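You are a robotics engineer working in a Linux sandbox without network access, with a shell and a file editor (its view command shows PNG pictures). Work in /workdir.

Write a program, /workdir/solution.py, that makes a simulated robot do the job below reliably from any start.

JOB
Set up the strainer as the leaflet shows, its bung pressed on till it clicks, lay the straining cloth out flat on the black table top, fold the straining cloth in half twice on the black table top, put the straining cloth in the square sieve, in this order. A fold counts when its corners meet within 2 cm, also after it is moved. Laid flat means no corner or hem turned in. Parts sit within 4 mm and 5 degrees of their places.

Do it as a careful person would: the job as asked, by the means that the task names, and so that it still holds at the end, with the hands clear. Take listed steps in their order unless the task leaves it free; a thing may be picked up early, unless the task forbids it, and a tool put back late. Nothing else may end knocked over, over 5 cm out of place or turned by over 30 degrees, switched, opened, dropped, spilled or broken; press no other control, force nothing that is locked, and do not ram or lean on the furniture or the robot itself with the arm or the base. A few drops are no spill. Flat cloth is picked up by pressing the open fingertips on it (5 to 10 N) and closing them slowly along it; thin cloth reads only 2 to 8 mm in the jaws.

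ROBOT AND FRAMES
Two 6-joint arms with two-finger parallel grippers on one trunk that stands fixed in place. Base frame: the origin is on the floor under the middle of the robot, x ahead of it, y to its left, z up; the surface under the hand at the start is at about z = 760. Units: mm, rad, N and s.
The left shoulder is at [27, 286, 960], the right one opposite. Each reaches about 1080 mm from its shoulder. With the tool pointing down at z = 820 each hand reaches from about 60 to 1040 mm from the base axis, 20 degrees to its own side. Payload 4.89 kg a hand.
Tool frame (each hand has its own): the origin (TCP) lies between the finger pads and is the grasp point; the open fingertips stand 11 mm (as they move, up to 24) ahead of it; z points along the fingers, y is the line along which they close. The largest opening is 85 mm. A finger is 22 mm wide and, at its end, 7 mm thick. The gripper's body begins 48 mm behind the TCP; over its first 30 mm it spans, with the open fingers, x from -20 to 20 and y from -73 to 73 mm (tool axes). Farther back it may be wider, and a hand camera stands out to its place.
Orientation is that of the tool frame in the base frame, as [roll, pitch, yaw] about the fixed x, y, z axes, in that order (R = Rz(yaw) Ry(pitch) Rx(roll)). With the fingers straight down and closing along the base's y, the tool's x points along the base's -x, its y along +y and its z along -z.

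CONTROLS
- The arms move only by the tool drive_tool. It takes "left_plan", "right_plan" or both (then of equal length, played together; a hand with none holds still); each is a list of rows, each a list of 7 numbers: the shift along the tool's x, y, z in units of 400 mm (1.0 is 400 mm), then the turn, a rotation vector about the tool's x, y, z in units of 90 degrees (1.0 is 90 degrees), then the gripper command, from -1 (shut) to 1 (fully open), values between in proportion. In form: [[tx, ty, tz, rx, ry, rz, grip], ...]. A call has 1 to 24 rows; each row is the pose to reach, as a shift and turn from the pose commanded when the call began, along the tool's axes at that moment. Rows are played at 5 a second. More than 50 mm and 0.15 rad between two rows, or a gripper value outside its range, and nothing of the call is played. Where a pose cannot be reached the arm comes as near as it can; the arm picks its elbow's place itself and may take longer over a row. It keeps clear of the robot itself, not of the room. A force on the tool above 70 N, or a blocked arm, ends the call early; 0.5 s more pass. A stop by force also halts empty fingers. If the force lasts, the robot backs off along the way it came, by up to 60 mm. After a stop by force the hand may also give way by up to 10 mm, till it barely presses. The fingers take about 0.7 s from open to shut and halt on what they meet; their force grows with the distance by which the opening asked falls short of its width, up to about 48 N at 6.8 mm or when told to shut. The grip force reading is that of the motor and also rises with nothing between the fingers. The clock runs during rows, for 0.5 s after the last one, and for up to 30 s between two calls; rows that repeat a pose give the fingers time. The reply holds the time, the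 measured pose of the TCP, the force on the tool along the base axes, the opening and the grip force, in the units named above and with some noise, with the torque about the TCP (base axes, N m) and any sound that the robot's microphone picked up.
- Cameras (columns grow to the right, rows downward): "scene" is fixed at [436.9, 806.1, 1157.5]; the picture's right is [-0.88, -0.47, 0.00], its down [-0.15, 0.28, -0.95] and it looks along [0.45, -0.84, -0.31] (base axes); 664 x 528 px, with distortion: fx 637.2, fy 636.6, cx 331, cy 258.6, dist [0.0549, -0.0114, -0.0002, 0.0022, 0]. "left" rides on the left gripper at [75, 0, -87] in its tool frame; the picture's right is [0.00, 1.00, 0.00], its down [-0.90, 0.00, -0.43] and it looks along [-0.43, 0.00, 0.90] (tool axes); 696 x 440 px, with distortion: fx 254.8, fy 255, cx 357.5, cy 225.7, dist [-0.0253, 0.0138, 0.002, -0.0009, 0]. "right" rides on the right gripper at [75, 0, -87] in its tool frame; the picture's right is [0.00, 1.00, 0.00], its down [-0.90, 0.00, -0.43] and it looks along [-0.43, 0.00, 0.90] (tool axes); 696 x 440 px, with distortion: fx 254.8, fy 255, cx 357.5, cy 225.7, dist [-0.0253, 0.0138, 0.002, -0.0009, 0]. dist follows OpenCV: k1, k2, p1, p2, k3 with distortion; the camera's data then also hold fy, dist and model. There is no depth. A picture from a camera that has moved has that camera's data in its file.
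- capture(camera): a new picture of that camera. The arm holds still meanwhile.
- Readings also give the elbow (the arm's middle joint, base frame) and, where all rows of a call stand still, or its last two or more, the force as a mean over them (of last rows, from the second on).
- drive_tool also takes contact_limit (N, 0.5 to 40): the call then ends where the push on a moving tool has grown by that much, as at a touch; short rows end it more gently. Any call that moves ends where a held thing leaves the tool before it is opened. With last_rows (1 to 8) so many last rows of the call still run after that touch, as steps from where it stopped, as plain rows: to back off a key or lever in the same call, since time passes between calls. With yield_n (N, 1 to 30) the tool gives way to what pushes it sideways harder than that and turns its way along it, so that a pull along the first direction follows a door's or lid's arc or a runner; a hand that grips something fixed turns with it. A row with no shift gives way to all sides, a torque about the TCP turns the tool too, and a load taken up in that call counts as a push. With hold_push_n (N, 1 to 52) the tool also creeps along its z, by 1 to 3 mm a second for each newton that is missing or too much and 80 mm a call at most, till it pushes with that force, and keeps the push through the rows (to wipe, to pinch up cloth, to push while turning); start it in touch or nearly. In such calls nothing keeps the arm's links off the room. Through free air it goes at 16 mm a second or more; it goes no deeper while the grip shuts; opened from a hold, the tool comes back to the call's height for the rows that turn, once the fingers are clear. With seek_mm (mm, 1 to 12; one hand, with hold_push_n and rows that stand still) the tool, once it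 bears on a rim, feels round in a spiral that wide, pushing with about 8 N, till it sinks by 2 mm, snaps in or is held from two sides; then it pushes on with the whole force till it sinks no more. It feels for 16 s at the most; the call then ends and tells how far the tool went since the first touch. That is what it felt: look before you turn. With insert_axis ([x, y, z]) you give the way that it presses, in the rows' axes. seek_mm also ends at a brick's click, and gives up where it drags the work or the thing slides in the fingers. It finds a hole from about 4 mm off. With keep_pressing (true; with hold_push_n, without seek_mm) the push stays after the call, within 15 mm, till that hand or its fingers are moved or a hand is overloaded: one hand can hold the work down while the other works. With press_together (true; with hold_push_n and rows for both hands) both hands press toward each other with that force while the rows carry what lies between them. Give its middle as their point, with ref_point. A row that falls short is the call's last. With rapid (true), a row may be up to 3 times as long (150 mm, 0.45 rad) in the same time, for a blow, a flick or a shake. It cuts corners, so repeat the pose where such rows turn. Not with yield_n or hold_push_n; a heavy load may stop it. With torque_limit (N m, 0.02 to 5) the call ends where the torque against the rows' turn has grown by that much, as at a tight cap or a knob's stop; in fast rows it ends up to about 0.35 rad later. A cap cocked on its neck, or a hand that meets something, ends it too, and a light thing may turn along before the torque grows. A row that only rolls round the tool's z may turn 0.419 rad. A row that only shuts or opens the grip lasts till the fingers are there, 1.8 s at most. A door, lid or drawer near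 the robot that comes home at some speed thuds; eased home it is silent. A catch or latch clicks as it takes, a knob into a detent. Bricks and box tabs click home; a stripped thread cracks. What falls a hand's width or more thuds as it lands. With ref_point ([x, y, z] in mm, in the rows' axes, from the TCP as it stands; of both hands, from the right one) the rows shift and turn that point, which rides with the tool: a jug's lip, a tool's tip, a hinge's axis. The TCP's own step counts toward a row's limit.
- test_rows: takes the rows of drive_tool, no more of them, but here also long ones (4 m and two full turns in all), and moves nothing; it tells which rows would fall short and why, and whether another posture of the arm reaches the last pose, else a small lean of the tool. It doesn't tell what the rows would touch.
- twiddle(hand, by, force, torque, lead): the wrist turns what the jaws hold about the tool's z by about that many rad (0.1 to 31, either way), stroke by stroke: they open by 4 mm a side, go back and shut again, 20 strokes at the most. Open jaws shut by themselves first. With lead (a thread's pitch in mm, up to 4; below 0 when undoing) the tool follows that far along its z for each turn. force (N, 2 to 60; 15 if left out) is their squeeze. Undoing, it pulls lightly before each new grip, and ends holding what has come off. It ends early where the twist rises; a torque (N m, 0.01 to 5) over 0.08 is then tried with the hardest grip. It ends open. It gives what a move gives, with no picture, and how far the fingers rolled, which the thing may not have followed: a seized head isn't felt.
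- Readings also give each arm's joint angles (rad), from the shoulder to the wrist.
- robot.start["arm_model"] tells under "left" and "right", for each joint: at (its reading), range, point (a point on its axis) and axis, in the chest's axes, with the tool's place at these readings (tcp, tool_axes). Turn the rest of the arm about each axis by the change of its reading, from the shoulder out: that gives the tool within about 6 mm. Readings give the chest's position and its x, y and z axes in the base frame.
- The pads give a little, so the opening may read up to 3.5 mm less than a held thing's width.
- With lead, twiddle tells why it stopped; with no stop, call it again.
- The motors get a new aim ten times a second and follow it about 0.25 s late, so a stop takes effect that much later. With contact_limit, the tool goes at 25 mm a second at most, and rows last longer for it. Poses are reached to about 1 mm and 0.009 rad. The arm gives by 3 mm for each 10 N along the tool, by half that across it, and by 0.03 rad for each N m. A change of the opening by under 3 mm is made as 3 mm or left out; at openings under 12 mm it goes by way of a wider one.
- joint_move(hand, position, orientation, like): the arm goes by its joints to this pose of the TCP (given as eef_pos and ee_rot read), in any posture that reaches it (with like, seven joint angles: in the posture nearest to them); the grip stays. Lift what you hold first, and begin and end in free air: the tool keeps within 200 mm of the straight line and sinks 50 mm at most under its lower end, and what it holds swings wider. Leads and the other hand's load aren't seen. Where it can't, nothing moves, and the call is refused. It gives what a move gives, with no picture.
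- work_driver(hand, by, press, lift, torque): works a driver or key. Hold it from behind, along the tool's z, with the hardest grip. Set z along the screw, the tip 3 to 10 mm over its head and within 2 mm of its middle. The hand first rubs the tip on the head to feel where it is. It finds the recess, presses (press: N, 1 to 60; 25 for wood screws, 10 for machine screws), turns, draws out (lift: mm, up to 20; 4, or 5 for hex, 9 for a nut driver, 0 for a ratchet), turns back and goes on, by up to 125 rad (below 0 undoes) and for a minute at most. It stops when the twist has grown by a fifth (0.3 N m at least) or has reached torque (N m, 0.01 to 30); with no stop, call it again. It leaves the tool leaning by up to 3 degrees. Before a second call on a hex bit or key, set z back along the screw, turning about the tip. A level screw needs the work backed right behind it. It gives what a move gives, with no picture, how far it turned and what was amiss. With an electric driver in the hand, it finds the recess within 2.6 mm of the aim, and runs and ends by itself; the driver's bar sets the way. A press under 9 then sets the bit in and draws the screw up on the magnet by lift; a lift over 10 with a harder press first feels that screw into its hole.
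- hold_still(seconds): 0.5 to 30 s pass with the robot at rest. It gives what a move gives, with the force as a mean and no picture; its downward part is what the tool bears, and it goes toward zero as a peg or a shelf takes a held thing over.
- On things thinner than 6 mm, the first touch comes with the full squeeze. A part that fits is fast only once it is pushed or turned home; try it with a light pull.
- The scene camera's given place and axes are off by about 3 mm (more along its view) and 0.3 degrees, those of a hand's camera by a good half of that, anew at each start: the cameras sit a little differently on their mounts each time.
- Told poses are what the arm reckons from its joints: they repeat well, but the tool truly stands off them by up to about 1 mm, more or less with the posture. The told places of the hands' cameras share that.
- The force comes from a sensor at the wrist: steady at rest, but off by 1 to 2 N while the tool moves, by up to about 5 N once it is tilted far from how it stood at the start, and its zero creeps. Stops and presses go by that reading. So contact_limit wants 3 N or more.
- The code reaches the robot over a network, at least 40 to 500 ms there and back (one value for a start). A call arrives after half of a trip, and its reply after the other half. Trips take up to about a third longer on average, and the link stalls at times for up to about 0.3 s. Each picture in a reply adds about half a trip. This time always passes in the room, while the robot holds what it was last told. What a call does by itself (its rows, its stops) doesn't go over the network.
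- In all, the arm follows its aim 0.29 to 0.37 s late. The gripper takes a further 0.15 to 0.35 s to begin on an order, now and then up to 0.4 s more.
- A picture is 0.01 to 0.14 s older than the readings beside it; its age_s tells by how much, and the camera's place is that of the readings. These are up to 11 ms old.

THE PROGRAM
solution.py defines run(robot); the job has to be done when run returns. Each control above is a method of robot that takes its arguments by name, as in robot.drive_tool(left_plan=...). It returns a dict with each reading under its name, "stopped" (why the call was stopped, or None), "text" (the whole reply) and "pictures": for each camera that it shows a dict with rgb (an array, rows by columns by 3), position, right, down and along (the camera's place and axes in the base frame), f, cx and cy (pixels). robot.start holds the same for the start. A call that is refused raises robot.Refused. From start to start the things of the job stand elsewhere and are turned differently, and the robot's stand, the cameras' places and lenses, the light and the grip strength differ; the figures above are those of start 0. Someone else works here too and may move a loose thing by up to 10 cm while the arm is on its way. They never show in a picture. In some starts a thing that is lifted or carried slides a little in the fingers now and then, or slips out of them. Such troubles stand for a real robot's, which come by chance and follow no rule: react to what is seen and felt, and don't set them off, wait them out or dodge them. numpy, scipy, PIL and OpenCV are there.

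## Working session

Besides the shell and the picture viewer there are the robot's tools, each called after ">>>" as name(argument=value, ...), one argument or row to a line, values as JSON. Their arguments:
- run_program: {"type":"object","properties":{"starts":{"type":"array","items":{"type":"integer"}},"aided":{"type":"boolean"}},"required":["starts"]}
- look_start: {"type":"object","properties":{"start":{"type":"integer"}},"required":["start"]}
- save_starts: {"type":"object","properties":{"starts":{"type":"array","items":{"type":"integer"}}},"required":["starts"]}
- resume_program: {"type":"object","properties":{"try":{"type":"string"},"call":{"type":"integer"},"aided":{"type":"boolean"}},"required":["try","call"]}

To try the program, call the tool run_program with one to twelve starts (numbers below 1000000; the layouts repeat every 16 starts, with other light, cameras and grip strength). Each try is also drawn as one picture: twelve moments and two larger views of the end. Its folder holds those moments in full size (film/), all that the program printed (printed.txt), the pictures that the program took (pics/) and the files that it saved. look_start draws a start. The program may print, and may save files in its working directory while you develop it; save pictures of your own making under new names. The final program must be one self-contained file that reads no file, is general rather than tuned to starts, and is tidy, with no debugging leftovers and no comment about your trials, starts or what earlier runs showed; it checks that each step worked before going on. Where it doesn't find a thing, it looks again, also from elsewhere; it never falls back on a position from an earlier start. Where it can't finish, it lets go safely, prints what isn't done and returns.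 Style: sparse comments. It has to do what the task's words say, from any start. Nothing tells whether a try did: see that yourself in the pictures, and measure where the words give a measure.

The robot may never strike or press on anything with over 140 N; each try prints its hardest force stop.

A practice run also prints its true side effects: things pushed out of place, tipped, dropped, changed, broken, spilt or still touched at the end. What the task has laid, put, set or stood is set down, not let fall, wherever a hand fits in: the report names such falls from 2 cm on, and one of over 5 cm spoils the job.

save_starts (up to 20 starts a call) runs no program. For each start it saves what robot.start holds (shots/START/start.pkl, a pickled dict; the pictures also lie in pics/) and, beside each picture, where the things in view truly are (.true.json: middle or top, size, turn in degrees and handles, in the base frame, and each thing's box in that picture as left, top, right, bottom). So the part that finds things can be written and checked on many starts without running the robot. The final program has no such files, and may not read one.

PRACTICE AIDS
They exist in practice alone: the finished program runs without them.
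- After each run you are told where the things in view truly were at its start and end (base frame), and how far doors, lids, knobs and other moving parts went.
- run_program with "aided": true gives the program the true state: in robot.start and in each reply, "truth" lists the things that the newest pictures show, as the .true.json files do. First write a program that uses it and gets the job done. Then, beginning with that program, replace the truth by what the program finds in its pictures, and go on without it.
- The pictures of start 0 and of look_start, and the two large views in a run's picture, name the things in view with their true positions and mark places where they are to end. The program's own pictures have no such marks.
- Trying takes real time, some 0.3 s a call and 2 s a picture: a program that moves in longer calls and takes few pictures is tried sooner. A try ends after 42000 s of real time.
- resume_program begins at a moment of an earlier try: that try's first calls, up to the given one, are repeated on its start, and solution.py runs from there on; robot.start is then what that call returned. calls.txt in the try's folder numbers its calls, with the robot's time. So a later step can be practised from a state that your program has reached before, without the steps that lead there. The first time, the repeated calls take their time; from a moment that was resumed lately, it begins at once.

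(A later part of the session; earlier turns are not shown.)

```bash
cd /workdir; cat dev/h_cloth.py
```

```text
# ---------------------------------------------------------------- the cloth

def on_tips(tip, R, opening=0.0):
    """The tool's position with the lowest edge of its fingertips at the height of tip, about that point."""
    return tip - R[:, 2] * tip_length(opening) + UP * (11 * abs(R[2, 0]) + (8 + opening / 2) * abs(R[2, 1]))


@dataclass
class Spot:
    """Where to pinch. The fingers close across the ridge, and the one on the side of still stays in place."""

    place: np.ndarray
    ridge: np.ndarray
    opening: float
    hem: np.ndarray = None
    still: np.ndarray = None
    cost: float = 0.0
    slant: np.ndarray = (0.0, 0.0, 0.0)
    hand: str = None


@dataclass
class Runway:
    """Where the cloth's middle is to lie, the direction in which it is drawn there, and the hands' last lean."""

    score: float
    centre: np.ndarray
    way: np.ndarray
    lean: float


class Job(Strainer):
    """Spreads the cloth, folds it twice and lays it in the sieve."""

    def __init__(self, robot):
        super().__init__(robot)
        self.folds = self.setbacks = self.near_misses = self.stalls = 0
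        self.smoothed = self.widest = self.allowance = 0.0
        self.held, self.brushed = [], False
        self.spots, self.stills = {}, {}
        self.crease, self.near_sieve = np.zeros(3), False
        self.rng = np.random.default_rng(0)
        self.cloth = np.array([600.0, 50.0, TABLE])

    # ------------------------------------------------------------ looking

    def outline_in(self, views):
        zones = [self.table.zone(v, ("board",)) for v in views]
        outline = Outline.find(views, zones, [cloth_mask(v, zone) for v, zone in zip(views, zones)], self.cloth)
        if outline is not None:
            self.cloth = at(outline.middle, TABLE)
            self.table.mark("cloth", outline.points, CLOTH_HEAP)
        return outline

    def see_cloth(self):
        """The cloth's outline from above, through both hands' cameras."""
        arms = self.arms
        for attempt in range(4):
            aim = self.cloth
            poses = {h: arms.eye_pose(h, aim + [0, s * 115, 0], 0.0, 440, 95) for h, s in zip(HANDS, (1, -1))}
            poses = {h: pose or arms.home(h) for h, pose in poses.items()}
            arms.move_all({h: arms.route(h, *pose, 85.0) for h, pose in poses.items()})
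            _S["tag"] = "see"
            outline = self.outline_in([arms.look(h) for h in HANDS])
            if outline is None:
                self.cloth = np.array([600.0, 50.0, TABLE])
                self.outline_in(self.overview(self.rng.uniform(-40, 40)))
            elif not outline.cut.any() or norm(self.cloth - aim) < 30 or attempt == 3:
                return outline
        raise Mishap("the cloth can't be seen on the table")

    # ------------------------------------------------------------ moves

    def ground(self, q):
        board = morph(self.table.things["board"][0], cv2.MORPH_DILATE, 8)
        return TABLE + RAIL_HEIGHT * float(self.table.grid.value(board, q)[0])

    def poses_over(self, hand, spot, heights):
        arms, points = self.arms, gripper_points(spot.opening)
        place = spot.place + UP * (self.ground(spot.place) - TABLE)
        for flip, lean in itertools.product((0, np.pi), (0, 0.15, 0.3, -0.15, -0.3)):
            R = turn(spot.slant) @ down(bearing(spot.ridge) + flip, lean)
            p = on_tips(place, R, spot.opening)
            if arms.slack(hand, p, R) > 0 and arms.clearance(p, R, points, heights) > -1:
                strain = abs(wrap(heading_of(R) - arms.azimuth(hand, p, R))) + 3 * abs(lean) + norm((p - arms.base[hand])[:2]) / 50
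                yield hand, p, R, spot, spot.cost + strain + 5 * (spot.hand == OTHER[hand])

    def reach_for(self, *plans, hands=HANDS, within=()):
        """Brings the hands over the cloth by the first plan that works. A plan gives each hand some spots to choose from."""
        arms = self.arms
        heights = self.table.heights(("cloth", "board", *within), 8)
        for plan in plans:
            options = [option for order in itertools.permutations(hands, len(plan)) for option in itertools.product(*(
                [pose for spot in spots for pose in self.poses_over(hand, spot, heights)] for hand, spots in zip(order, plan)))]
            costs = [sum(cost for *_, cost in option) + self.rng.normal() * self.setbacks for option in options]
            for option in (options[k] for k in np.argsort(costs)[:300]):
                poses = {hand: (p, R) for hand, p, R, *_ in option}
                if len(poses) == 1:
                    arms.give_way(OTHER[option[0][0]], option[0][1])
                if arms.gap({hand: (p + self.shift(spot, R, spot.opening), R) for hand, p, R, spot, _ in option}) < ARM_GAP:
                    continue
                ways = {hand: arms.route(hand, p + UP * 60, R, spot.opening) for hand, p, R, spot, _ in option}
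                if arms.reaches({hand: way + [(poses[hand][0] + UP * 10,)] for hand, way in ways.items()}):
                    log("plan", [k for k, q in enumerate(plans) if q is plan], [(hand, spot.place[:2].round(), spot.cost) for hand, _, _, spot, _ in option])
                    arms.move_all(ways)
                    self.spots = {hand: spot for hand, _, _, spot, _ in option}
                    self.stills = {hand: R.T @ self.shift(spot, R, 1) for hand, _, R, spot, _ in option}
                    return poses
        raise Mishap("no way to reach the cloth")

    @staticmethod
    def shift(spot, R, closed):
        """How the hand moves while the fingers close by so much."""
        return np.zeros(3) if spot.still is None else R[:, 1] * np.sign(R[:, 1] @ spot.still) * closed / 2

    def touch(self, poses):
        self.arms.move_all({h: [(p + UP * 14, R)] for h, (p, R) in poses.items()}, 25.0)
        self.arms.move_all({h: [(p - UP * 8, R)] for h, (p, R) in poses.items()}, 4.0, contact_limit=4)

    def press(self, openings, force, **options):
        """Runs each hand's fingers through some openings while their tips bear on the cloth."""
        arms, paths = self.arms, {}
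        for hand, steps in openings.items():
            p, R = arms.pos(hand), arms.rot(hand)
            closed = steps[0] - np.r_[steps[0], steps[:-1]]
            # Rows that don't move would each wait for the fingers.
            paths[hand] = [(p + R @ self.stills[hand] * closed[k] + R[:, 0] * 0.3 * (k % 2) * (k < len(steps) - 2), R, opening)
                           for k, opening in enumerate(steps)]
        arms.play(paths, hold_push_n=force, **options)

    def pinch(self, poses):
        arms = self.arms
        self.touch(poses)
        for _ in range(4):
            first = {h: min(self.spots[h].opening, round(arms.width(h) + 2)) for h in poses}
            closing = [85] * 4 + list(np.arange(max(first.values()) - 4, 12.5, -4)) + [0] * 5
            with suppress(Slipped):
                self.press({h: np.minimum(closing, first[h] * (first[h] > 12)) for h in poses}, 7)
                arms.move_all({h: [(arms.pos(h) + UP * 10,)] for h in poses})
                break
        log("pinched", [(h, arms.width(h)) for h in poses])
        if not all(arms.holds(h) for h in poses):
            self.unpinch(poses)
            raise Mishap("the fingers didn't get hold of the cloth")

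    def clamp(self, hand):
        """Shuts the fingers without haste."""
        arms = self.arms
        p, R = arms.pos(hand), arms.rot(hand)
        arms.play({hand: [(p, R, opening) for opening in (36, 24, 13, 0, 0)]})

    def check_hold(self, hands):
        if not all(self.arms.holds(h) for h in hands):
            raise Slipped("the cloth isn't in the fingers")

    def unpinch(self, hands, force=4):
        """Sets a pinch down and opens it along the table, which takes its pleat out."""
        arms = self.arms
        widest = {h: max(self.spots[h].opening + 4, 44) for h in hands}
        opening = np.arange(13, max(widest.values()), 4.0)
        with suppress(Slipped):
            arms.move_all({h: [(on_tips(at(arms.tip(h), TABLE - 12), arms.rot(h)),)] for h in hands}, 4.0, contact_limit=4)
            self.press({h: np.minimum([0] * 3 + list(opening) + [85] * 3, widest[h]) for h in hands}, force)
        if min(arms.width(h) for h in hands) < 40:
            arms.play({h: [(arms.pos(h), arms.rot(h), widest[h])] * 3 for h in hands})
        arms.move_all({h: [(arms.pos(h) + UP * 70,)] for h in hands}, 15.0)

    def runways(self, size, lead_in, yaws, near=(520.0, 30.0), leans=(0.0,)):
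        """Places for laying down a rectangle, the best first."""
        table, grid = self.table, self.table.grid
        free = table.room(("cloth",)).astype(np.float32)
        tall = table.heights(("cloth", "board"), 10) > TABLE
        unsafe = tall | ~table.top & (grid.xy[..., 0] > table.edge + 20)
        cost = 0.05 * np.linalg.norm(grid.xy - near, axis=2)
        half = norm(size) / 2 + max(lead_in, 50) + grid.step
        window = Grid((-half, -half), (half, half), grid.step)

        def share(mask, ahead, yaw, length, width):
            kernel = window.polygon(square(toward(yaw) * ahead, yaw, length, width))
            return cv2.filter2D(mask.astype(np.float32), -1, kernel / kernel.sum())

        found = []
        for k, yaw in enumerate(yaws):
            body = window.polygon(square((0, 0), yaw, *size)).astype(np.uint8)
            score = np.minimum(cv2.erode(free, body), 45) - 600 * share(free == 0, 0, yaw, *size) - cost - 2 * k
            score -= 60 * share(unsafe, -(size[0] + lead_in) / 2, yaw, lead_in, size[1])
            score -= 200 * share(tall, size[0] / 2 - 20, yaw, 90, size[1] + 40) + 900 * share(tall, 0, yaw, *size)
            for lean in leans:
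                wrists = square(toward(yaw) * (size[0] / 2 - 14 + 266 * np.sin(lean)), yaw, 0, size[1] - 50)
                room = np.min([np.linalg.norm(grid.xy + w - base[:2], axis=2) for w in wrists[1:3] for base in self.arms.base.values()], 0)
                total = score - 3 * np.maximum(BODY_CLEAR + 12 - room, 0) - 70 * (leans[0] - lean)
                for _ in range(6):
                    cell = np.unravel_index(np.argmax(total), grid.shape)
                    found.append(Runway(total[cell], at(grid.place(cell), TABLE), toward(yaw), lean))
                    total[np.linalg.norm(grid.xy - grid.place(cell), axis=2) < 18] = -np.inf
        return sorted(found, key=lambda runway: -runway.score)

    def apart(self, tips, uprights, lean=0.0):
        """Poses on these fingertips, leaning away from each other by so much."""
        poses = {}
        for hand in HANDS:
            R = turn(np.cross(UP, unit(at(tips[hand] - tips[OTHER[hand]], 0))) * lean) @ uprights[hand]
            poses[hand] = on_tips(tips[hand], R), R
        return poses

    def spaced(self, stages):
        """Waypoints through stages of (fingertips, rotations), with the least lean that keeps the arms apart."""
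        for lean in (0, 0.1, 0.2, 0.3, 0.4):
            poses = [self.apart(*stage, lean) for stage in stages]
            if min(self.arms.gap(pose) for pose in poses) > ARM_GAP:
                break
        return {hand: [pose[hand] for pose in poses] for hand in HANDS}

    def hang_pair(self, start, way, most):
        """Lifts the cloth to hang from both hands at start, taut and across the way. Returns their grips."""
        arms = self.arms
        span = norm(arms.tip("left") - arms.tip("right")) - 8
        middle = (arms.tip("left") + arms.tip("right")) / 2
        line = unit(at(arms.tip("left") - arms.tip("right"), 0))
        across = np.cross(UP, way) * np.sign(np.cross(UP, way)[1])
        swing = wrap(bearing(across) - bearing(line))
        swings = {}
        for h, s in zip(HANDS, (1, -1)):
            now, there = arms.azimuth(h, arms.pos(h), arms.rot(h)), arms.azimuth(h, start + s * across * 100, down())
            twist = wrap(heading_of(arms.rot(h)) - now) + wrap(now - there)
            swings[h] = np.clip(twist + swing + wrap(bearing(-s * line) - bearing(self.spots[h].hem)), -2.6, 2.6) - twist

        def stage(carried, lifted, turned, span):
            centre = at(middle + (start - middle) * carried, middle[2] + (start[2] - middle[2]) * lifted)
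            return ({h: centre + s * turn(UP * swing * turned) @ line * span / 2 for h, s in zip(HANDS, (1, -1))},
                    {h: down(heading_of(arms.rot(h)) + swings[h] * turned) for h in HANDS})

        early = np.interp(middle[0] - start[0], [100, 250], [0, 0.4])
        shares = (early, 0.6, 0), (0.5, 0.8, 0.25), (0.7, 1, 0.5), (0.85, 1, 0.75), (1, 1, 1)
        taut = stage(1, 1, 1, max(most, span + 20))
        ways = self.spaced([stage(*share, span) for share in shares] + [taut])
        arms.move_all({h: way[:-1] for h, way in ways.items()}, 20.0)
        self.check_hold(HANDS)
        arms.move_all({h: way[-1:] for h, way in ways.items()}, 3.0, contact_limit=3.5)
        span = norm(arms.tip("left") - arms.tip("right")) - 6
        log("span", span)
        peek(self, "hang")
        return {h: (s * across * span / 2, taut[1][h]) for h, s in zip(HANDS, (1, -1))}

    @staticmethod
    def swing(hang):
        """Stages (behind its end, height) of a lay that swings the cloth back first, so that no hem is tucked under."""
        back, top = 0.73 * hang + 98, 1.1 * hang + 21
        return [(0.46 * hang + 36, top), (back, top), (back, top), (back - 105, top - 85),
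                (0.45 * hang - 30, 0.75 * hang - 68), (0.15 * hang + 12, 0.2 * hang), (0, 5)]

    @staticmethod
    def over_edge(hang, edge):
        """Stages of a lay that draws the cloth in over the table's edge, which lies so far behind its end."""
        return [(edge - 170, hang + 26), (edge + 45, hang + 26), (edge + 45, hang - 80), (edge - 150, 95), (55, 42), (0, 5)]

    def lay(self, grips, runways, lead, stages, first_lean, rapid=True):
        """Lays the hanging cloth on the best runway along which the hands stay clear of things. They end so far beyond its middle."""
        arms = self.arms
        heights = self.table.heights(("cloth",), 6)
        points = {h: np.vstack([gripper_points(0), gripper_points(46) + self.stills[h] * 46]) for h in HANDS}
        heights[heights <= TABLE] -= 20
        for scale, runway in sorted(itertools.product((1, 0.85, 0.7), runways), key=lambda o: -o[1].score - 250 * o[0]):
            end, steps = runway.centre + runway.way * lead, stages(runway)
            spin = turn(UP * wrap(bearing(runway.way) - bearing(runways[0].way)))
            leans = np.interp(range(len(steps)), [2, len(steps) - 1], [first_lean, runway.lean])
            ways = self.spaced([({h: end - runway.way * behind + UP * height + spin @ offset * scale for h, (offset, _) in grips.items()},
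                                 {h: turn(np.cross(UP, runway.way) * lean) @ spin @ R for h, (_, R) in grips.items()})
                                for (behind, height), lean in zip(steps, leans)])
            if all(min(arms.clearance(*pose, points[h], heights) for pose in way) > 0 and arms.slack(h, *way[-1]) > -4
< truncated lines 273-401 >
...self, outline, corners):
        """The two corners most likely to be the ends of one hem, anticlockwise, and how likely that is.

        A hem from which the cloth can be drawn over the table's edge is preferred, for that brushes out what is tucked under."""
        def merit(a, b):
            arc, sag = outline.between(a, b)
            shape = np.interp(norm(a.tip - b.tip), [120, 220, 325, 350], [0, 1, 1, 0]) * np.interp(sag, [14, 60], [1, 0.3])
            return shape * np.interp(arc, [180, 275, 298, 335, 380], [0.2, 0.35, 1, 1, 0.4]) * (a.quality + 0.06) * (b.quality + 0.06)

        def preference(pair):
            return merit(*pair) * np.interp(unit(pair[1].tip - pair[0].tip)[1], [-0.6, -0.3], [0.3, 1])

        pair = max(((a, b) for a, b in itertools.permutations(corners, 2) if outline.steps(a, b) > 0), key=preference, default=None)
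        return pair, merit(*pair) if pair else 0.0

    def spread(self, outline):
        """One round of work on a cloth that isn't flat yet. Rounds that gain nothing make the next ones try other ways."""
        corners, blunt, _ = outline.quad()
        shortest, area = side_lengths(corners).min(), outline.area / CLOTH_SIDE ** 2
        if shortest > max(272, self.smoothed + 4) and area > 0.86 and blunt.max() < 10.5:
            self.smoothed = shortest
            log("ACT smooth")
            return self.smooth(corners)
        k = int(np.argmax(blunt))
        if self.brushed and shortest > 295 and 8 < blunt[k] < 22 and corners[k, 0] < self.cloth[0]:
            self.brushed, self.allowance = False, 2.0
            log("ACT sweep")
            return self.turn_out(corners[k], corners[k - 2], blunt[k])
        found = outline.corners()
        if not found:
            raise Mishap("no corner of the cloth shows")
        if not self.widest - 0.2 < area < self.widest + 0.05:
            self.widest, self.stalls = area, 0
        elif not self.setbacks:
            self.widest, self.stalls = max(self.widest, area), self.stalls + 1
        doubled = self.stalls > 0 and area < 0.7
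        for c in found:
            c.quality *= np.exp(self.rng.normal() * 0.15 * (1 + 3 * self.setbacks + min(self.stalls, 4)))
            if any(norm(c.tip - q[:2]) < 45 for q in self.held):
                c.quality *= 0.3 if doubled else 1 if self.stalls else 2
        self.smoothed, self.allowance, self.brushed = 0.0, 0.0, False

        pair, merit = self.best_pair(outline, found)
        corner, hem = max(((c, outline.hem(c, s)) for c in found for s in (1, -1)),
                          key=lambda o: o[0].quality * min(norm(o[1][-1] - o[0].tip), 240))
        log("corners", [(c.tip.astype(int).tolist(), round(c.quality, 2)) for c in found], merit, norm(hem[-1] - corner.tip))
        plans = []
        if merit > 0.03:
            shallow = doubled and not self.setbacks
            plans.append([self.corner_spots(c, k, HANDS[1 - k], shallow) for k, c in enumerate(pair)])
        if corner.quality > 0.15 and norm(hem[-1] - corner.tip) > 110 + 25 * self.setbacks:
            plans.append(self.hem_spots(corner, hem))
        log("ACT", ("pair" if merit > 0.03 else "hem" if plans else "bulge") + f" st{self.stalls}", len(plans))
        corner = max(found, key=lambda c: (c.quality + 0.02) * norm(c.tip - outline.middle))
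        plans += [self.hem_spots(corner, outline.to_bulge(corner, self.rng)) for _ in range(3)]
        single = [[Spot(at(c.tip, TABLE) + c.inward * 30, c.inward, 40, cost=-5 * c.quality) for c in found]]
        poses = self.reach_for(*([single] if self.stalls % 5 == 4 else plans + [single]))
        self.pinch(poses)
        self.held = []
        if len(poses) == 1:
            return self.draw_out(*poses)
        # Drawn toward the side on which its held hem lies, the cloth keeps the same face up.
        left, right = (self.spots[h].place[:2] for h in HANDS)
        self.lay_sheet(bool(cross(left - right, (left + right) / 2 - outline.points.mean(0)) > 0))

    # ------------------------------------------------------------ folding

    def grip_single(self, a, b):
        d = unit(b - a)
        self.pinch(self.reach_for([[Spot(a + d * 22, d, 38, d)], [Spot(b - d * 22, -d, 38, -d)]]))

    def grip_double(self, a, b):
        """Grips the middles of the first fold, a, and of the hems opposite, b.

        In a pinch the lower layer would slip. So one hand pushes up a ridge and keeps it pinned while the other clamps it."""
        arms, d = self.arms, unit(b - a)
        pin = Spot(b - d * 79, d, 80, d, slant=np.cross(d, UP) * 0.25)
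        poses = self.reach_for([[pin], [Spot(b - d * 21, -d, 60, -d, slant=np.cross(UP, d) * 0.45)]])
        first, second = sorted(HANDS, key=lambda h: self.spots[h] is not pin)
        self.touch({first: poses[first]})
        self.press({first: np.r_[80, 80, np.linspace(80, 26, 13), 26, 26]}, 7, keep_pressing=True)
        peek(self, "arch")
        arms.move(second, on_tips(b - d * 21 + UP * 5, poses[second][1]), poses[second][1], step=12.0)
        self.clamp(second)
        log("pinched", arms.width(second), peek(self, "clamp"))
        if arms.width(second) < TWO_LAYERS:
            arms.jaws(second, 60.0)
            self.press({first: np.r_[26, np.linspace(26, 80, 13), 80, 80]}, 5)
            arms.move_all({h: [(arms.pos(h) + UP * 70,)] for h in HANDS}, 15.0)
            raise Mishap("the fingers didn't get hold of both layers")
        end = on_tips(a + d * 22 + UP * 5, arms.rot(first))
        with suppress(Slipped):
            arms.move(first, arms.pos(first) + UP * 4)
        arms.move_all({first: [(arms.pos(first) + UP * 4, None, 50.0), (at(arms.pos(first), end[2] + 40),), (end + UP * 40,), (end,)]}, 12.0)
        self.clamp(first)
        log("pinched", arms.width(first))
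        self.check_hold(HANDS)

    def fold(self, corners, k):
        """Takes the cloth by the middles of the side that ends at corner k and the one opposite, and lays it down doubled."""
        arms = self.arms
        a, b = (at((corners[i - 1] + corners[i]) / 2, TABLE) for i in (k, k - 2))
        (self.grip_double if self.folds else self.grip_single)(a, b)
        pleat = 25 if self.folds else 19
        yaws = np.pi + np.radians([0, 10, -10, 20, -20, -30])
        runways = self.runways((CLOTH_SIDE / 2 + 24, norm(b - a)), 60, yaws, (500.0, 60.0), (0.7, 0.55, 0.4, 0.25))
        best, lead = runways[0], CLOTH_SIDE / 4 - 0.76 * pleat
        stages = self.swing(CLOTH_SIDE / 2 + 6 - pleat)
        grips = self.hang_pair(best.centre + best.way * (lead - stages[0][0]) + UP * stages[0][1], best.way, norm(b - a) - 20)
        self.folds += 1
        self.lay(grips, runways, lead, lambda runway: stages, 0.1)
        arms.play({h: [(arms.pos(h), arms.rot(h), x) for x in (14, 26, 26)] for h in HANDS})
        back = self.crease * (0.9 * pleat + 10)
        arms.move_all({h: [(arms.pos(h) + back + UP * 12,), (arms.pos(h) + back + self.crease * 10 + UP * 85, R, 44.0)]
                       for h, (_, R) in grips.items()}, 12.0)

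    # ------------------------------------------------------------ into the sieve

    def sieve_floor(self):
        return self.sieve[:3] - UP * (SIEVE_HEIGHT - SIEVE_WALL)

    def check_sieve(self):
        """Follows a shift of the whole strainer, and seats the sieve anew if it has been unseated."""
        before, pose = self.sieve, self.measure_sieve("left", self.sieve)
        if norm(pose[:3] - before[:3]) > 1.5 or norm(pose[4:6]) > 0.025:
            self.set_pan(self.pan + np.r_[pose[:2] - before[:2], wrap(pose[3] - before[3], np.pi / 2)])
            self.recheck_covered_pan()
            self.sieve, self.sighting = None, pose
            self.persist("the sieve", self.fit_sieve_step, 8)

    def scoop(self, place, inward):
        """A fresh fold stands a little off the table. A slanted finger slides under it, and the jaws shut on its faces."""
        arms = self.arms
        ridge = np.cross(inward, UP)
        poses = self.reach_for(*([[Spot(place - inward * 6, ridge, 26, slant=ridge * slant)]] for slant in (0.9, 0.75, 0.6)), hands=["left"])
        self.touch(poses)
        arms.move("left", arms.pos("left") + UP * 0.8 + inward * (30 + 3 * self.setbacks), step=4.0)
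        arms.play({"left": [(arms.pos("left") + inward * k / 2, arms.rot("left"), w) for k, w in enumerate((20, 14, 0, 0, 0))]})
        log("pinched", arms.width("left"))
        self.check_hold(["left"])

    def way_into_sieve(self, heading):
        """A direction, near the heading, and poses that draw the hanging cloth in over the rim so that it trails out flat."""
        arms, options = self.arms, []
        heights = self.table.heights(("cloth", "sieve", "pan", "walls"), 25)
        points = np.vstack([gripper_points(30), box_corners((-80, 0, 80), (-25, 25), (170,))])
        stages = [(-180, 230, 0), (-180, 146, 0), (-115, 135, 0), (-75, 105, 0), (-40, 45, 0.2), (0, 18, 0.3), (60, 11, 0.3)]
        for way in (toward(self.sieve[3] + k * np.pi / 2) for k in range(4)):
            swing, path = wrap(bearing(way) - heading), []
            for along, height, slant in stages:
                R = turn(np.cross(UP, way) * slant) @ down(heading_of(arms.rot("left")) + swing)
                path.append((on_tips(self.sieve_floor() + way * along + UP * height, R), R))
            slack = min(arms.slack("left", *pose) for pose in path)
            clear = min(arms.clearance(*pose, points, heights) for pose in path[:2])
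            options.append((min(slack, 50) + min(clear, 0) - 10 * abs(swing), way, path))
        return max(options, key=lambda option: option[0])[1:]

    def put_in_sieve(self, corners):
        arms = self.arms
        k = self.crease_side(corners)
        along = at(unit(corners[k] - corners[k - 1]), 0)
        inward = np.cross(UP, along)
        arms.park("right")
        self.scoop(at((corners[k - 1] + corners[k]) / 2, TABLE) + along * (0, 10, -10)[self.setbacks % 3], inward)
        peek(self, "scooped")
        self.near_sieve = True
        way, path = self.way_into_sieve(bearing(-inward))
        upright = down(heading_of(arms.rot("left")))
        arms.move("left", on_tips(arms.tip("left") + inward * 100 + UP * 175, upright), upright, step=12.0)
        peek(self, "lifted")
        arms.move_all({"left": [(at(arms.pos("left"), path[0][0][2]),), path[0]]}, 22.0)
        arms.rest(1.0)
        self.check_hold(["left"])
        arms.move_all({"left": path[1:]}, 10.0)
        self.check_hold(["left"])
        self.crease = way
        arms.play({"left": [(arms.pos("left") + way * 7, arms.rot("left"), 14.0)] * 3})
        arms.move("left", arms.pos("left") + UP * 80, step=8.0)

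    def outline_in_sieve(self):
        """The outline of whatever cloth shows within the sieve's rim, or None."""
        _S["tag"] = "sieve"
        view = self.arms.inspect("left", self.sieve[:3], bearing(self.sieve[:3] - self.arms.base["left"]), 290, 75)
        rim = np.c_[square(self.sieve, self.sieve[3], SIEVE_SIDE - 4), np.full(4, self.sieve[2])]
        zone = cv2.fillConvexPoly(np.zeros_like(view.clear), view.project(rim).astype(np.int32), 1) > 0
        pale = morph((view.tint(1) < 0.1) & (view.grey > 0.4 * np.percentile(view.grey[zone], 95)), cv2.MORPH_OPEN, 2)
        return Outline.find([view], [zone], [pale], self.sieve, self.sieve_floor()[2] + 6)

    def take_from_sieve(self, outline):
        offset = (outline.points.mean(0) - self.sieve[:2]) @ turn(UP * self.sieve[3])[:2, :2]
        spot = self.sieve_floor() + turn(UP * self.sieve[3]) @ at(np.clip(offset, -50, 50), 0)
        self.pinch(self.reach_for([[Spot(spot, toward(self.sieve[3]), 56)]], hands=["left"], within=("sieve", "pan", "walls")))
        self.arms.move("left", self.arms.pos("left") + UP * 330, step=20.0)
        self.put_cloth_down()

    # ------------------------------------------------------------ judging

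    def is_flat(self, outline):
        """Whether the outline is the cloth's full square. Each near miss makes the test a little less strict."""
        corners, blunt, stray = outline.quad()
        lack, leeway = CLOTH_SIDE - side_lengths(corners).min(), min(self.near_misses, 2)
        flat = (lack < 8 + leeway and blunt.max() < 7 + leeway + self.allowance and stray < 11
                and abs(outline.area / CLOTH_SIDE ** 2 - 1.015) < 0.04 and outline.cut.mean() < 0.15)
        self.near_misses += lack < 18 and not flat
        return flat

    def is_folded(self, outline):
        """Whether the outline has the size that the folds give. A layer that juts out makes it larger."""
        corners, blunt, stray = outline.quad()
        k = self.crease_side(corners)
        excess = np.roll(side_lengths(corners), 1 - k) - np.array([1 / self.folds, 0.5] * 2) * CLOTH_SIDE
        blunt = np.roll(blunt, 1 - k)
        return (-12 < excess.min() and excess[0::2].max() < 14 and excess[1::2].max() < 7 + 3 * self.folds
                and blunt[:2].max() < 18 and blunt[2:].max() < 12 and stray < 13 and outline.cut.mean() < 0.08)

    def crease_side(self, corners):
        """The last fold runs from corner k - 1 to corner k."""
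        return max(range(4), key=lambda k: (corners[k - 1] + corners[k]) @ self.crease[:2])

    def cloth_step(self):
        if self.near_sieve:
            outline = self.outline_in_sieve()
            if outline is not None:
                log("in sieve", side_lengths(outline.quad()[0]).round(), outline.area / (CLOTH_SIDE / 2) ** 2, outline.cut.mean(), outline.quad()[1:])
                if self.folds == 2 and self.is_folded(outline):
                    return True
                self.folds = 0
                self.take_from_sieve(outline)
            self.near_sieve = False
        outline = self.see_cloth()
        corners, blunt, stray = outline.quad()
        log("quad", corners.round().tolist(), side_lengths(corners).round(), blunt.round(), round(stray, 1), round(outline.area / CLOTH_SIDE ** 2, 3), outline.cut.mean())
        if self.is_flat(outline):
            log("ACT fold 1")
            along = np.abs(np.diff(corners, axis=0)[:2, 0])
            self.folds, self.smoothed, self.widest, self.held = 0, 0.0, 0.0, []
            self.fold(corners, 1 + int(along[1] > along[0]))
        elif self.folds == 1 and self.is_folded(outline):
            log("ACT fold 2")
            self.fold(corners, self.crease_side(corners))
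            self.check_sieve()
        elif self.folds == 2 and self.setbacks < 4 and self.is_folded(outline):
            log("ACT transfer")
            self.put_in_sieve(corners)
        else:
            self.folds = 0
            self.spread(outline)
        self.setbacks = 0
        return False

    def do_cloth(self):
        if "cloth" in self.table.things:
            self.cloth = at(self.table.grid.xy[self.table.things["cloth"][0]].mean(0), TABLE)
        self.persist("the cloth", self.cloth_step, CLOTH_ROUNDS)
```

```bash
cd /workdir; sed -n 268,405p dev/h_cloth.py
```

```text
            leans = np.interp(range(len(steps)), [2, len(steps) - 1], [first_lean, runway.lean])
            ways = self.spaced([({h: end - runway.way * behind + UP * height + spin @ offset * scale for h, (offset, _) in grips.items()},
                                 {h: turn(np.cross(UP, runway.way) * lean) @ spin @ R for h, (_, R) in grips.items()})
                                for (behind, height), lean in zip(steps, leans)])
            if all(min(arms.clearance(*pose, points[h], heights) for pose in way) > 0 and arms.slack(h, *way[-1]) > -4
                   for h, way in ways.items()):
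                break
        else:
            raise Mishap("no room to lay the cloth down")
        log("lay", end[:2].round(), runway.way[:2], scale, round(runways[0].score - runway.score), runway.lean)
        self.cloth, self.crease = runway.centre, runway.way
        arms.move_all({hand: way[:1] for hand, way in ways.items()}, 20.0)
        arms.rest(1.0)
        self.check_hold(HANDS)
        if rapid:
            arms.play(arms.rows({hand: way[1:-1] for hand, way in ways.items()}, 149.0, 0.44), rapid=True)
        else:
            arms.move_all({hand: way[1:-1] for hand, way in ways.items()}, 16.0)
        arms.move_all({hand: way[-1:] for hand, way in ways.items()}, 12.0)
        self.check_hold(HANDS)

    def draw_out(self, hand):
        """Draws the cloth out long from one hand, which brings a corner out at its far end."""
        arms = self.arms
        arms.move(OTHER[hand], at(arms.pos(OTHER[hand]), max(arms.pos(OTHER[hand])[2], TABLE + 150)), opening=50.0)
        arms.park(OTHER[hand])
        side = 1 if hand == "left" else -1
        runway = self.runways((440, 200), 110, side * np.radians([120, 140, 100, 160, 80, 60]))[0]
        self.cloth, way = runway.centre, runway.way
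        end, path = self.cloth + way * 170, []
        for behind, height, lean in ((490, 430, 0.8), (360, 350, 0.8), (32, 26, 0), (0, 6, 0)):
            R = turn(np.cross(UP, way) * lean) @ down(bearing(-way))
            path.append((on_tips(end - way * behind + UP * height, R), R))
        arms.move(hand, at((2 * arms.pos(hand) + path[0][0]) / 3, max(arms.pos(hand)[2], TABLE + 280)), step=25.0)
        arms.move_all({hand: path[:1]}, 25.0)
        self.check_hold([hand])
        arms.move_all({hand: path[1:]}, 18.0)
        self.unpinch([hand])

    def put_cloth_down(self):
        arms = self.arms
        hands = [h for h in HANDS if arms.holds(h)]
        if len(hands) == 1:
            self.draw_out(hands[0])
        elif hands:
            middle = (arms.tip("left") + arms.tip("right")) / 2
            offsets = {h: at(arms.tip(h) - middle, 0) for h in hands}
            self.cloth = self.runways(2 * np.abs(offsets["left"][:2]) + 160, 10, [0.0], middle[:2])[0].centre
            arms.move_all({h: [(at(arms.pos(h) + self.cloth - middle, arms.pos(h)[2]),),
                               (on_tips(self.cloth + offsets[h] + UP * 20, arms.rot(h)),)] for h in hands}, 20.0)
            self.unpinch(hands)

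    def recover(self):
        if self.sieve is not None:
            self.setbacks += 1
            try:
                self.arms.rest()
                self.put_cloth_down()
            except Mishap as mishap:
                print("while setting the cloth down:", mishap)
        super().recover()

    # ------------------------------------------------------------ spreading

    def corner_spots(self, corner, held, hand, shallow):
        """Pinches at a corner with their ridge along one of its hems, where the cloth folds most readily.

        A shallow pinch takes only the layer that juts out farthest."""
        hem, side = corner.hems[held], corner.hems[1 - held]
        deep = np.interp(corner.quality, [0.1, 0.4], [5, 0]) + min(self.setbacks, 2) * 3
        tip = at(corner.tip, TABLE)
        if shallow:
            return [Spot(tip + hem * 30 + side * 1, side, 36, hem, hem, hand=hand)]
        return [Spot(tip + hem * (25 + deep) + side * (14 + deep), side, 36 + deep, hem, hem, hand=hand),
                Spot(tip + hem * (20 + deep) + side * (25 + deep), hem, 38 + deep, hem, cost=4, hand=hand)]

    def hem_spots(self, corner, hem):
        """Pinches at a corner and near the end of a stretch of the outline that begins there."""
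        middle, d = fit_line(hem[-22:-4])
        side = np.array([-d[1], d[0]]) * np.sign(cross(hem[12] - hem[0], corner.inward))
        first = at(corner.tip, TABLE) + corner.inward * 30
        second = at(middle + d * max(0, 150 - norm(middle - corner.tip)) + side * 22, TABLE)
        line = unit(second - first)
        return [[Spot(first, line, 38, line)], [Spot(second, -line, 38, -line)]]

    def lay_sheet(self, inward):
        """Lays out what both hands have pinched, drawing it toward the robot or away from it."""
        yaws = np.pi * inward + np.radians([0, 8, -8, 16, -16, 25, -25])
        near = (520.0 if inward else self.table.edge + 230, 30.0)
        runways = self.runways((CLOTH_SIDE, CLOTH_SIDE), 80 if inward else 150, yaws, near)
        best, lead, hang = runways[0], CLOTH_SIDE / 2 - 14, CLOTH_SIDE - 18

        def stages(runway):
            return self.swing(hang) if inward else self.over_edge(hang, lead + (runway.centre[0] - self.table.edge) / runway.way[0])

        behind, height = stages(best)[0]
        grips = self.hang_pair(best.centre + best.way * (lead - behind) + UP * height, best.way, 420)
        hang += np.clip(0.4 * (205 - 2 * norm(grips["left"][0])), 0, 50)
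        self.lay(grips, runways, lead, stages, 0.3 if inward else 0.5, inward)
        tips = {h: self.arms.tip(h) for h in HANDS}
        self.held = [tips[h] + unit(tips[h] - tips[OTHER[h]]) * 30 for h in HANDS]
        self.brushed = not inward
        self.unpinch(HANDS)

    def lift_off(self):
        self.arms.move_all({h: [(self.arms.pos(h) + UP * 12,), (self.arms.pos(h) + UP * 50, None, 20.0)] for h in HANDS}, 10.0)

    def smooth(self, corners):
        """Strokes opposite corners apart with the fingertips."""
        arms = self.arms
        for a, b in ((corners[0], corners[2]), (corners[1], corners[3])):
            d = at(unit(b - a), 0)
            pull = np.clip((CLOTH_SIDE * np.sqrt(2) - norm(b - a)) / 2 + 4, 6, 18)
            poses = self.reach_for([[Spot(at(q, TABLE) + e * 32, d, 0.0)] for q, e in ((a, d), (b, -d))])
            self.touch(poses)
            outward = {h: unit(at(arms.pos(h) - arms.pos(OTHER[h]), 0)) for h in HANDS}
            arms.play({h: [(arms.pos(h) + outward[h] * x, arms.rot(h), 0.0) for x in np.r_[0, 0, np.arange(0, pull + 1, 3)]]
                       for h in HANDS}, hold_push_n=4)
            self.lift_off()

    def turn_out(self, corner, opposite, depth):
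        """One hand pins the cloth. The other sweeps just over it, turns back a tip folded in so deep, and pats its crease."""
        arms = self.arms
        d = at(unit(corner - opposite), 0)
        start = Spot(at(corner, TABLE) - d * (2 * depth + 26), np.cross(UP, d), 0.0)
        pins = [Spot(at(opposite, TABLE) + d * x, ridge, 0.0) for x in (60, 120) for ridge in (d, start.ridge)]
        self.touch(self.reach_for([[start], pins]))
        hand = next(h for h in HANDS if self.spots[h] is start)
        p, pin = arms.pos(hand), arms.pos(OTHER[hand]) - UP * 1.2
        stops = [(p + d * x + UP * z,) for x, z in ((0, 2.5), (depth + 31, 2.5), (depth + 31, -1.5), (depth + 31, -1.5))]
        arms.move_all({hand: stops, OTHER[hand]: [(pin,)] * len(stops)}, 5.0)
        self.lift_off()

    def best_pair(self, outline, corners):
        """The two corners most likely to be the ends of one hem, anticlockwise, and how likely that is.

        A hem from which the cloth can be drawn over the table's edge is preferred, for that brushes out what is tucked under."""
        def merit(a, b):
```

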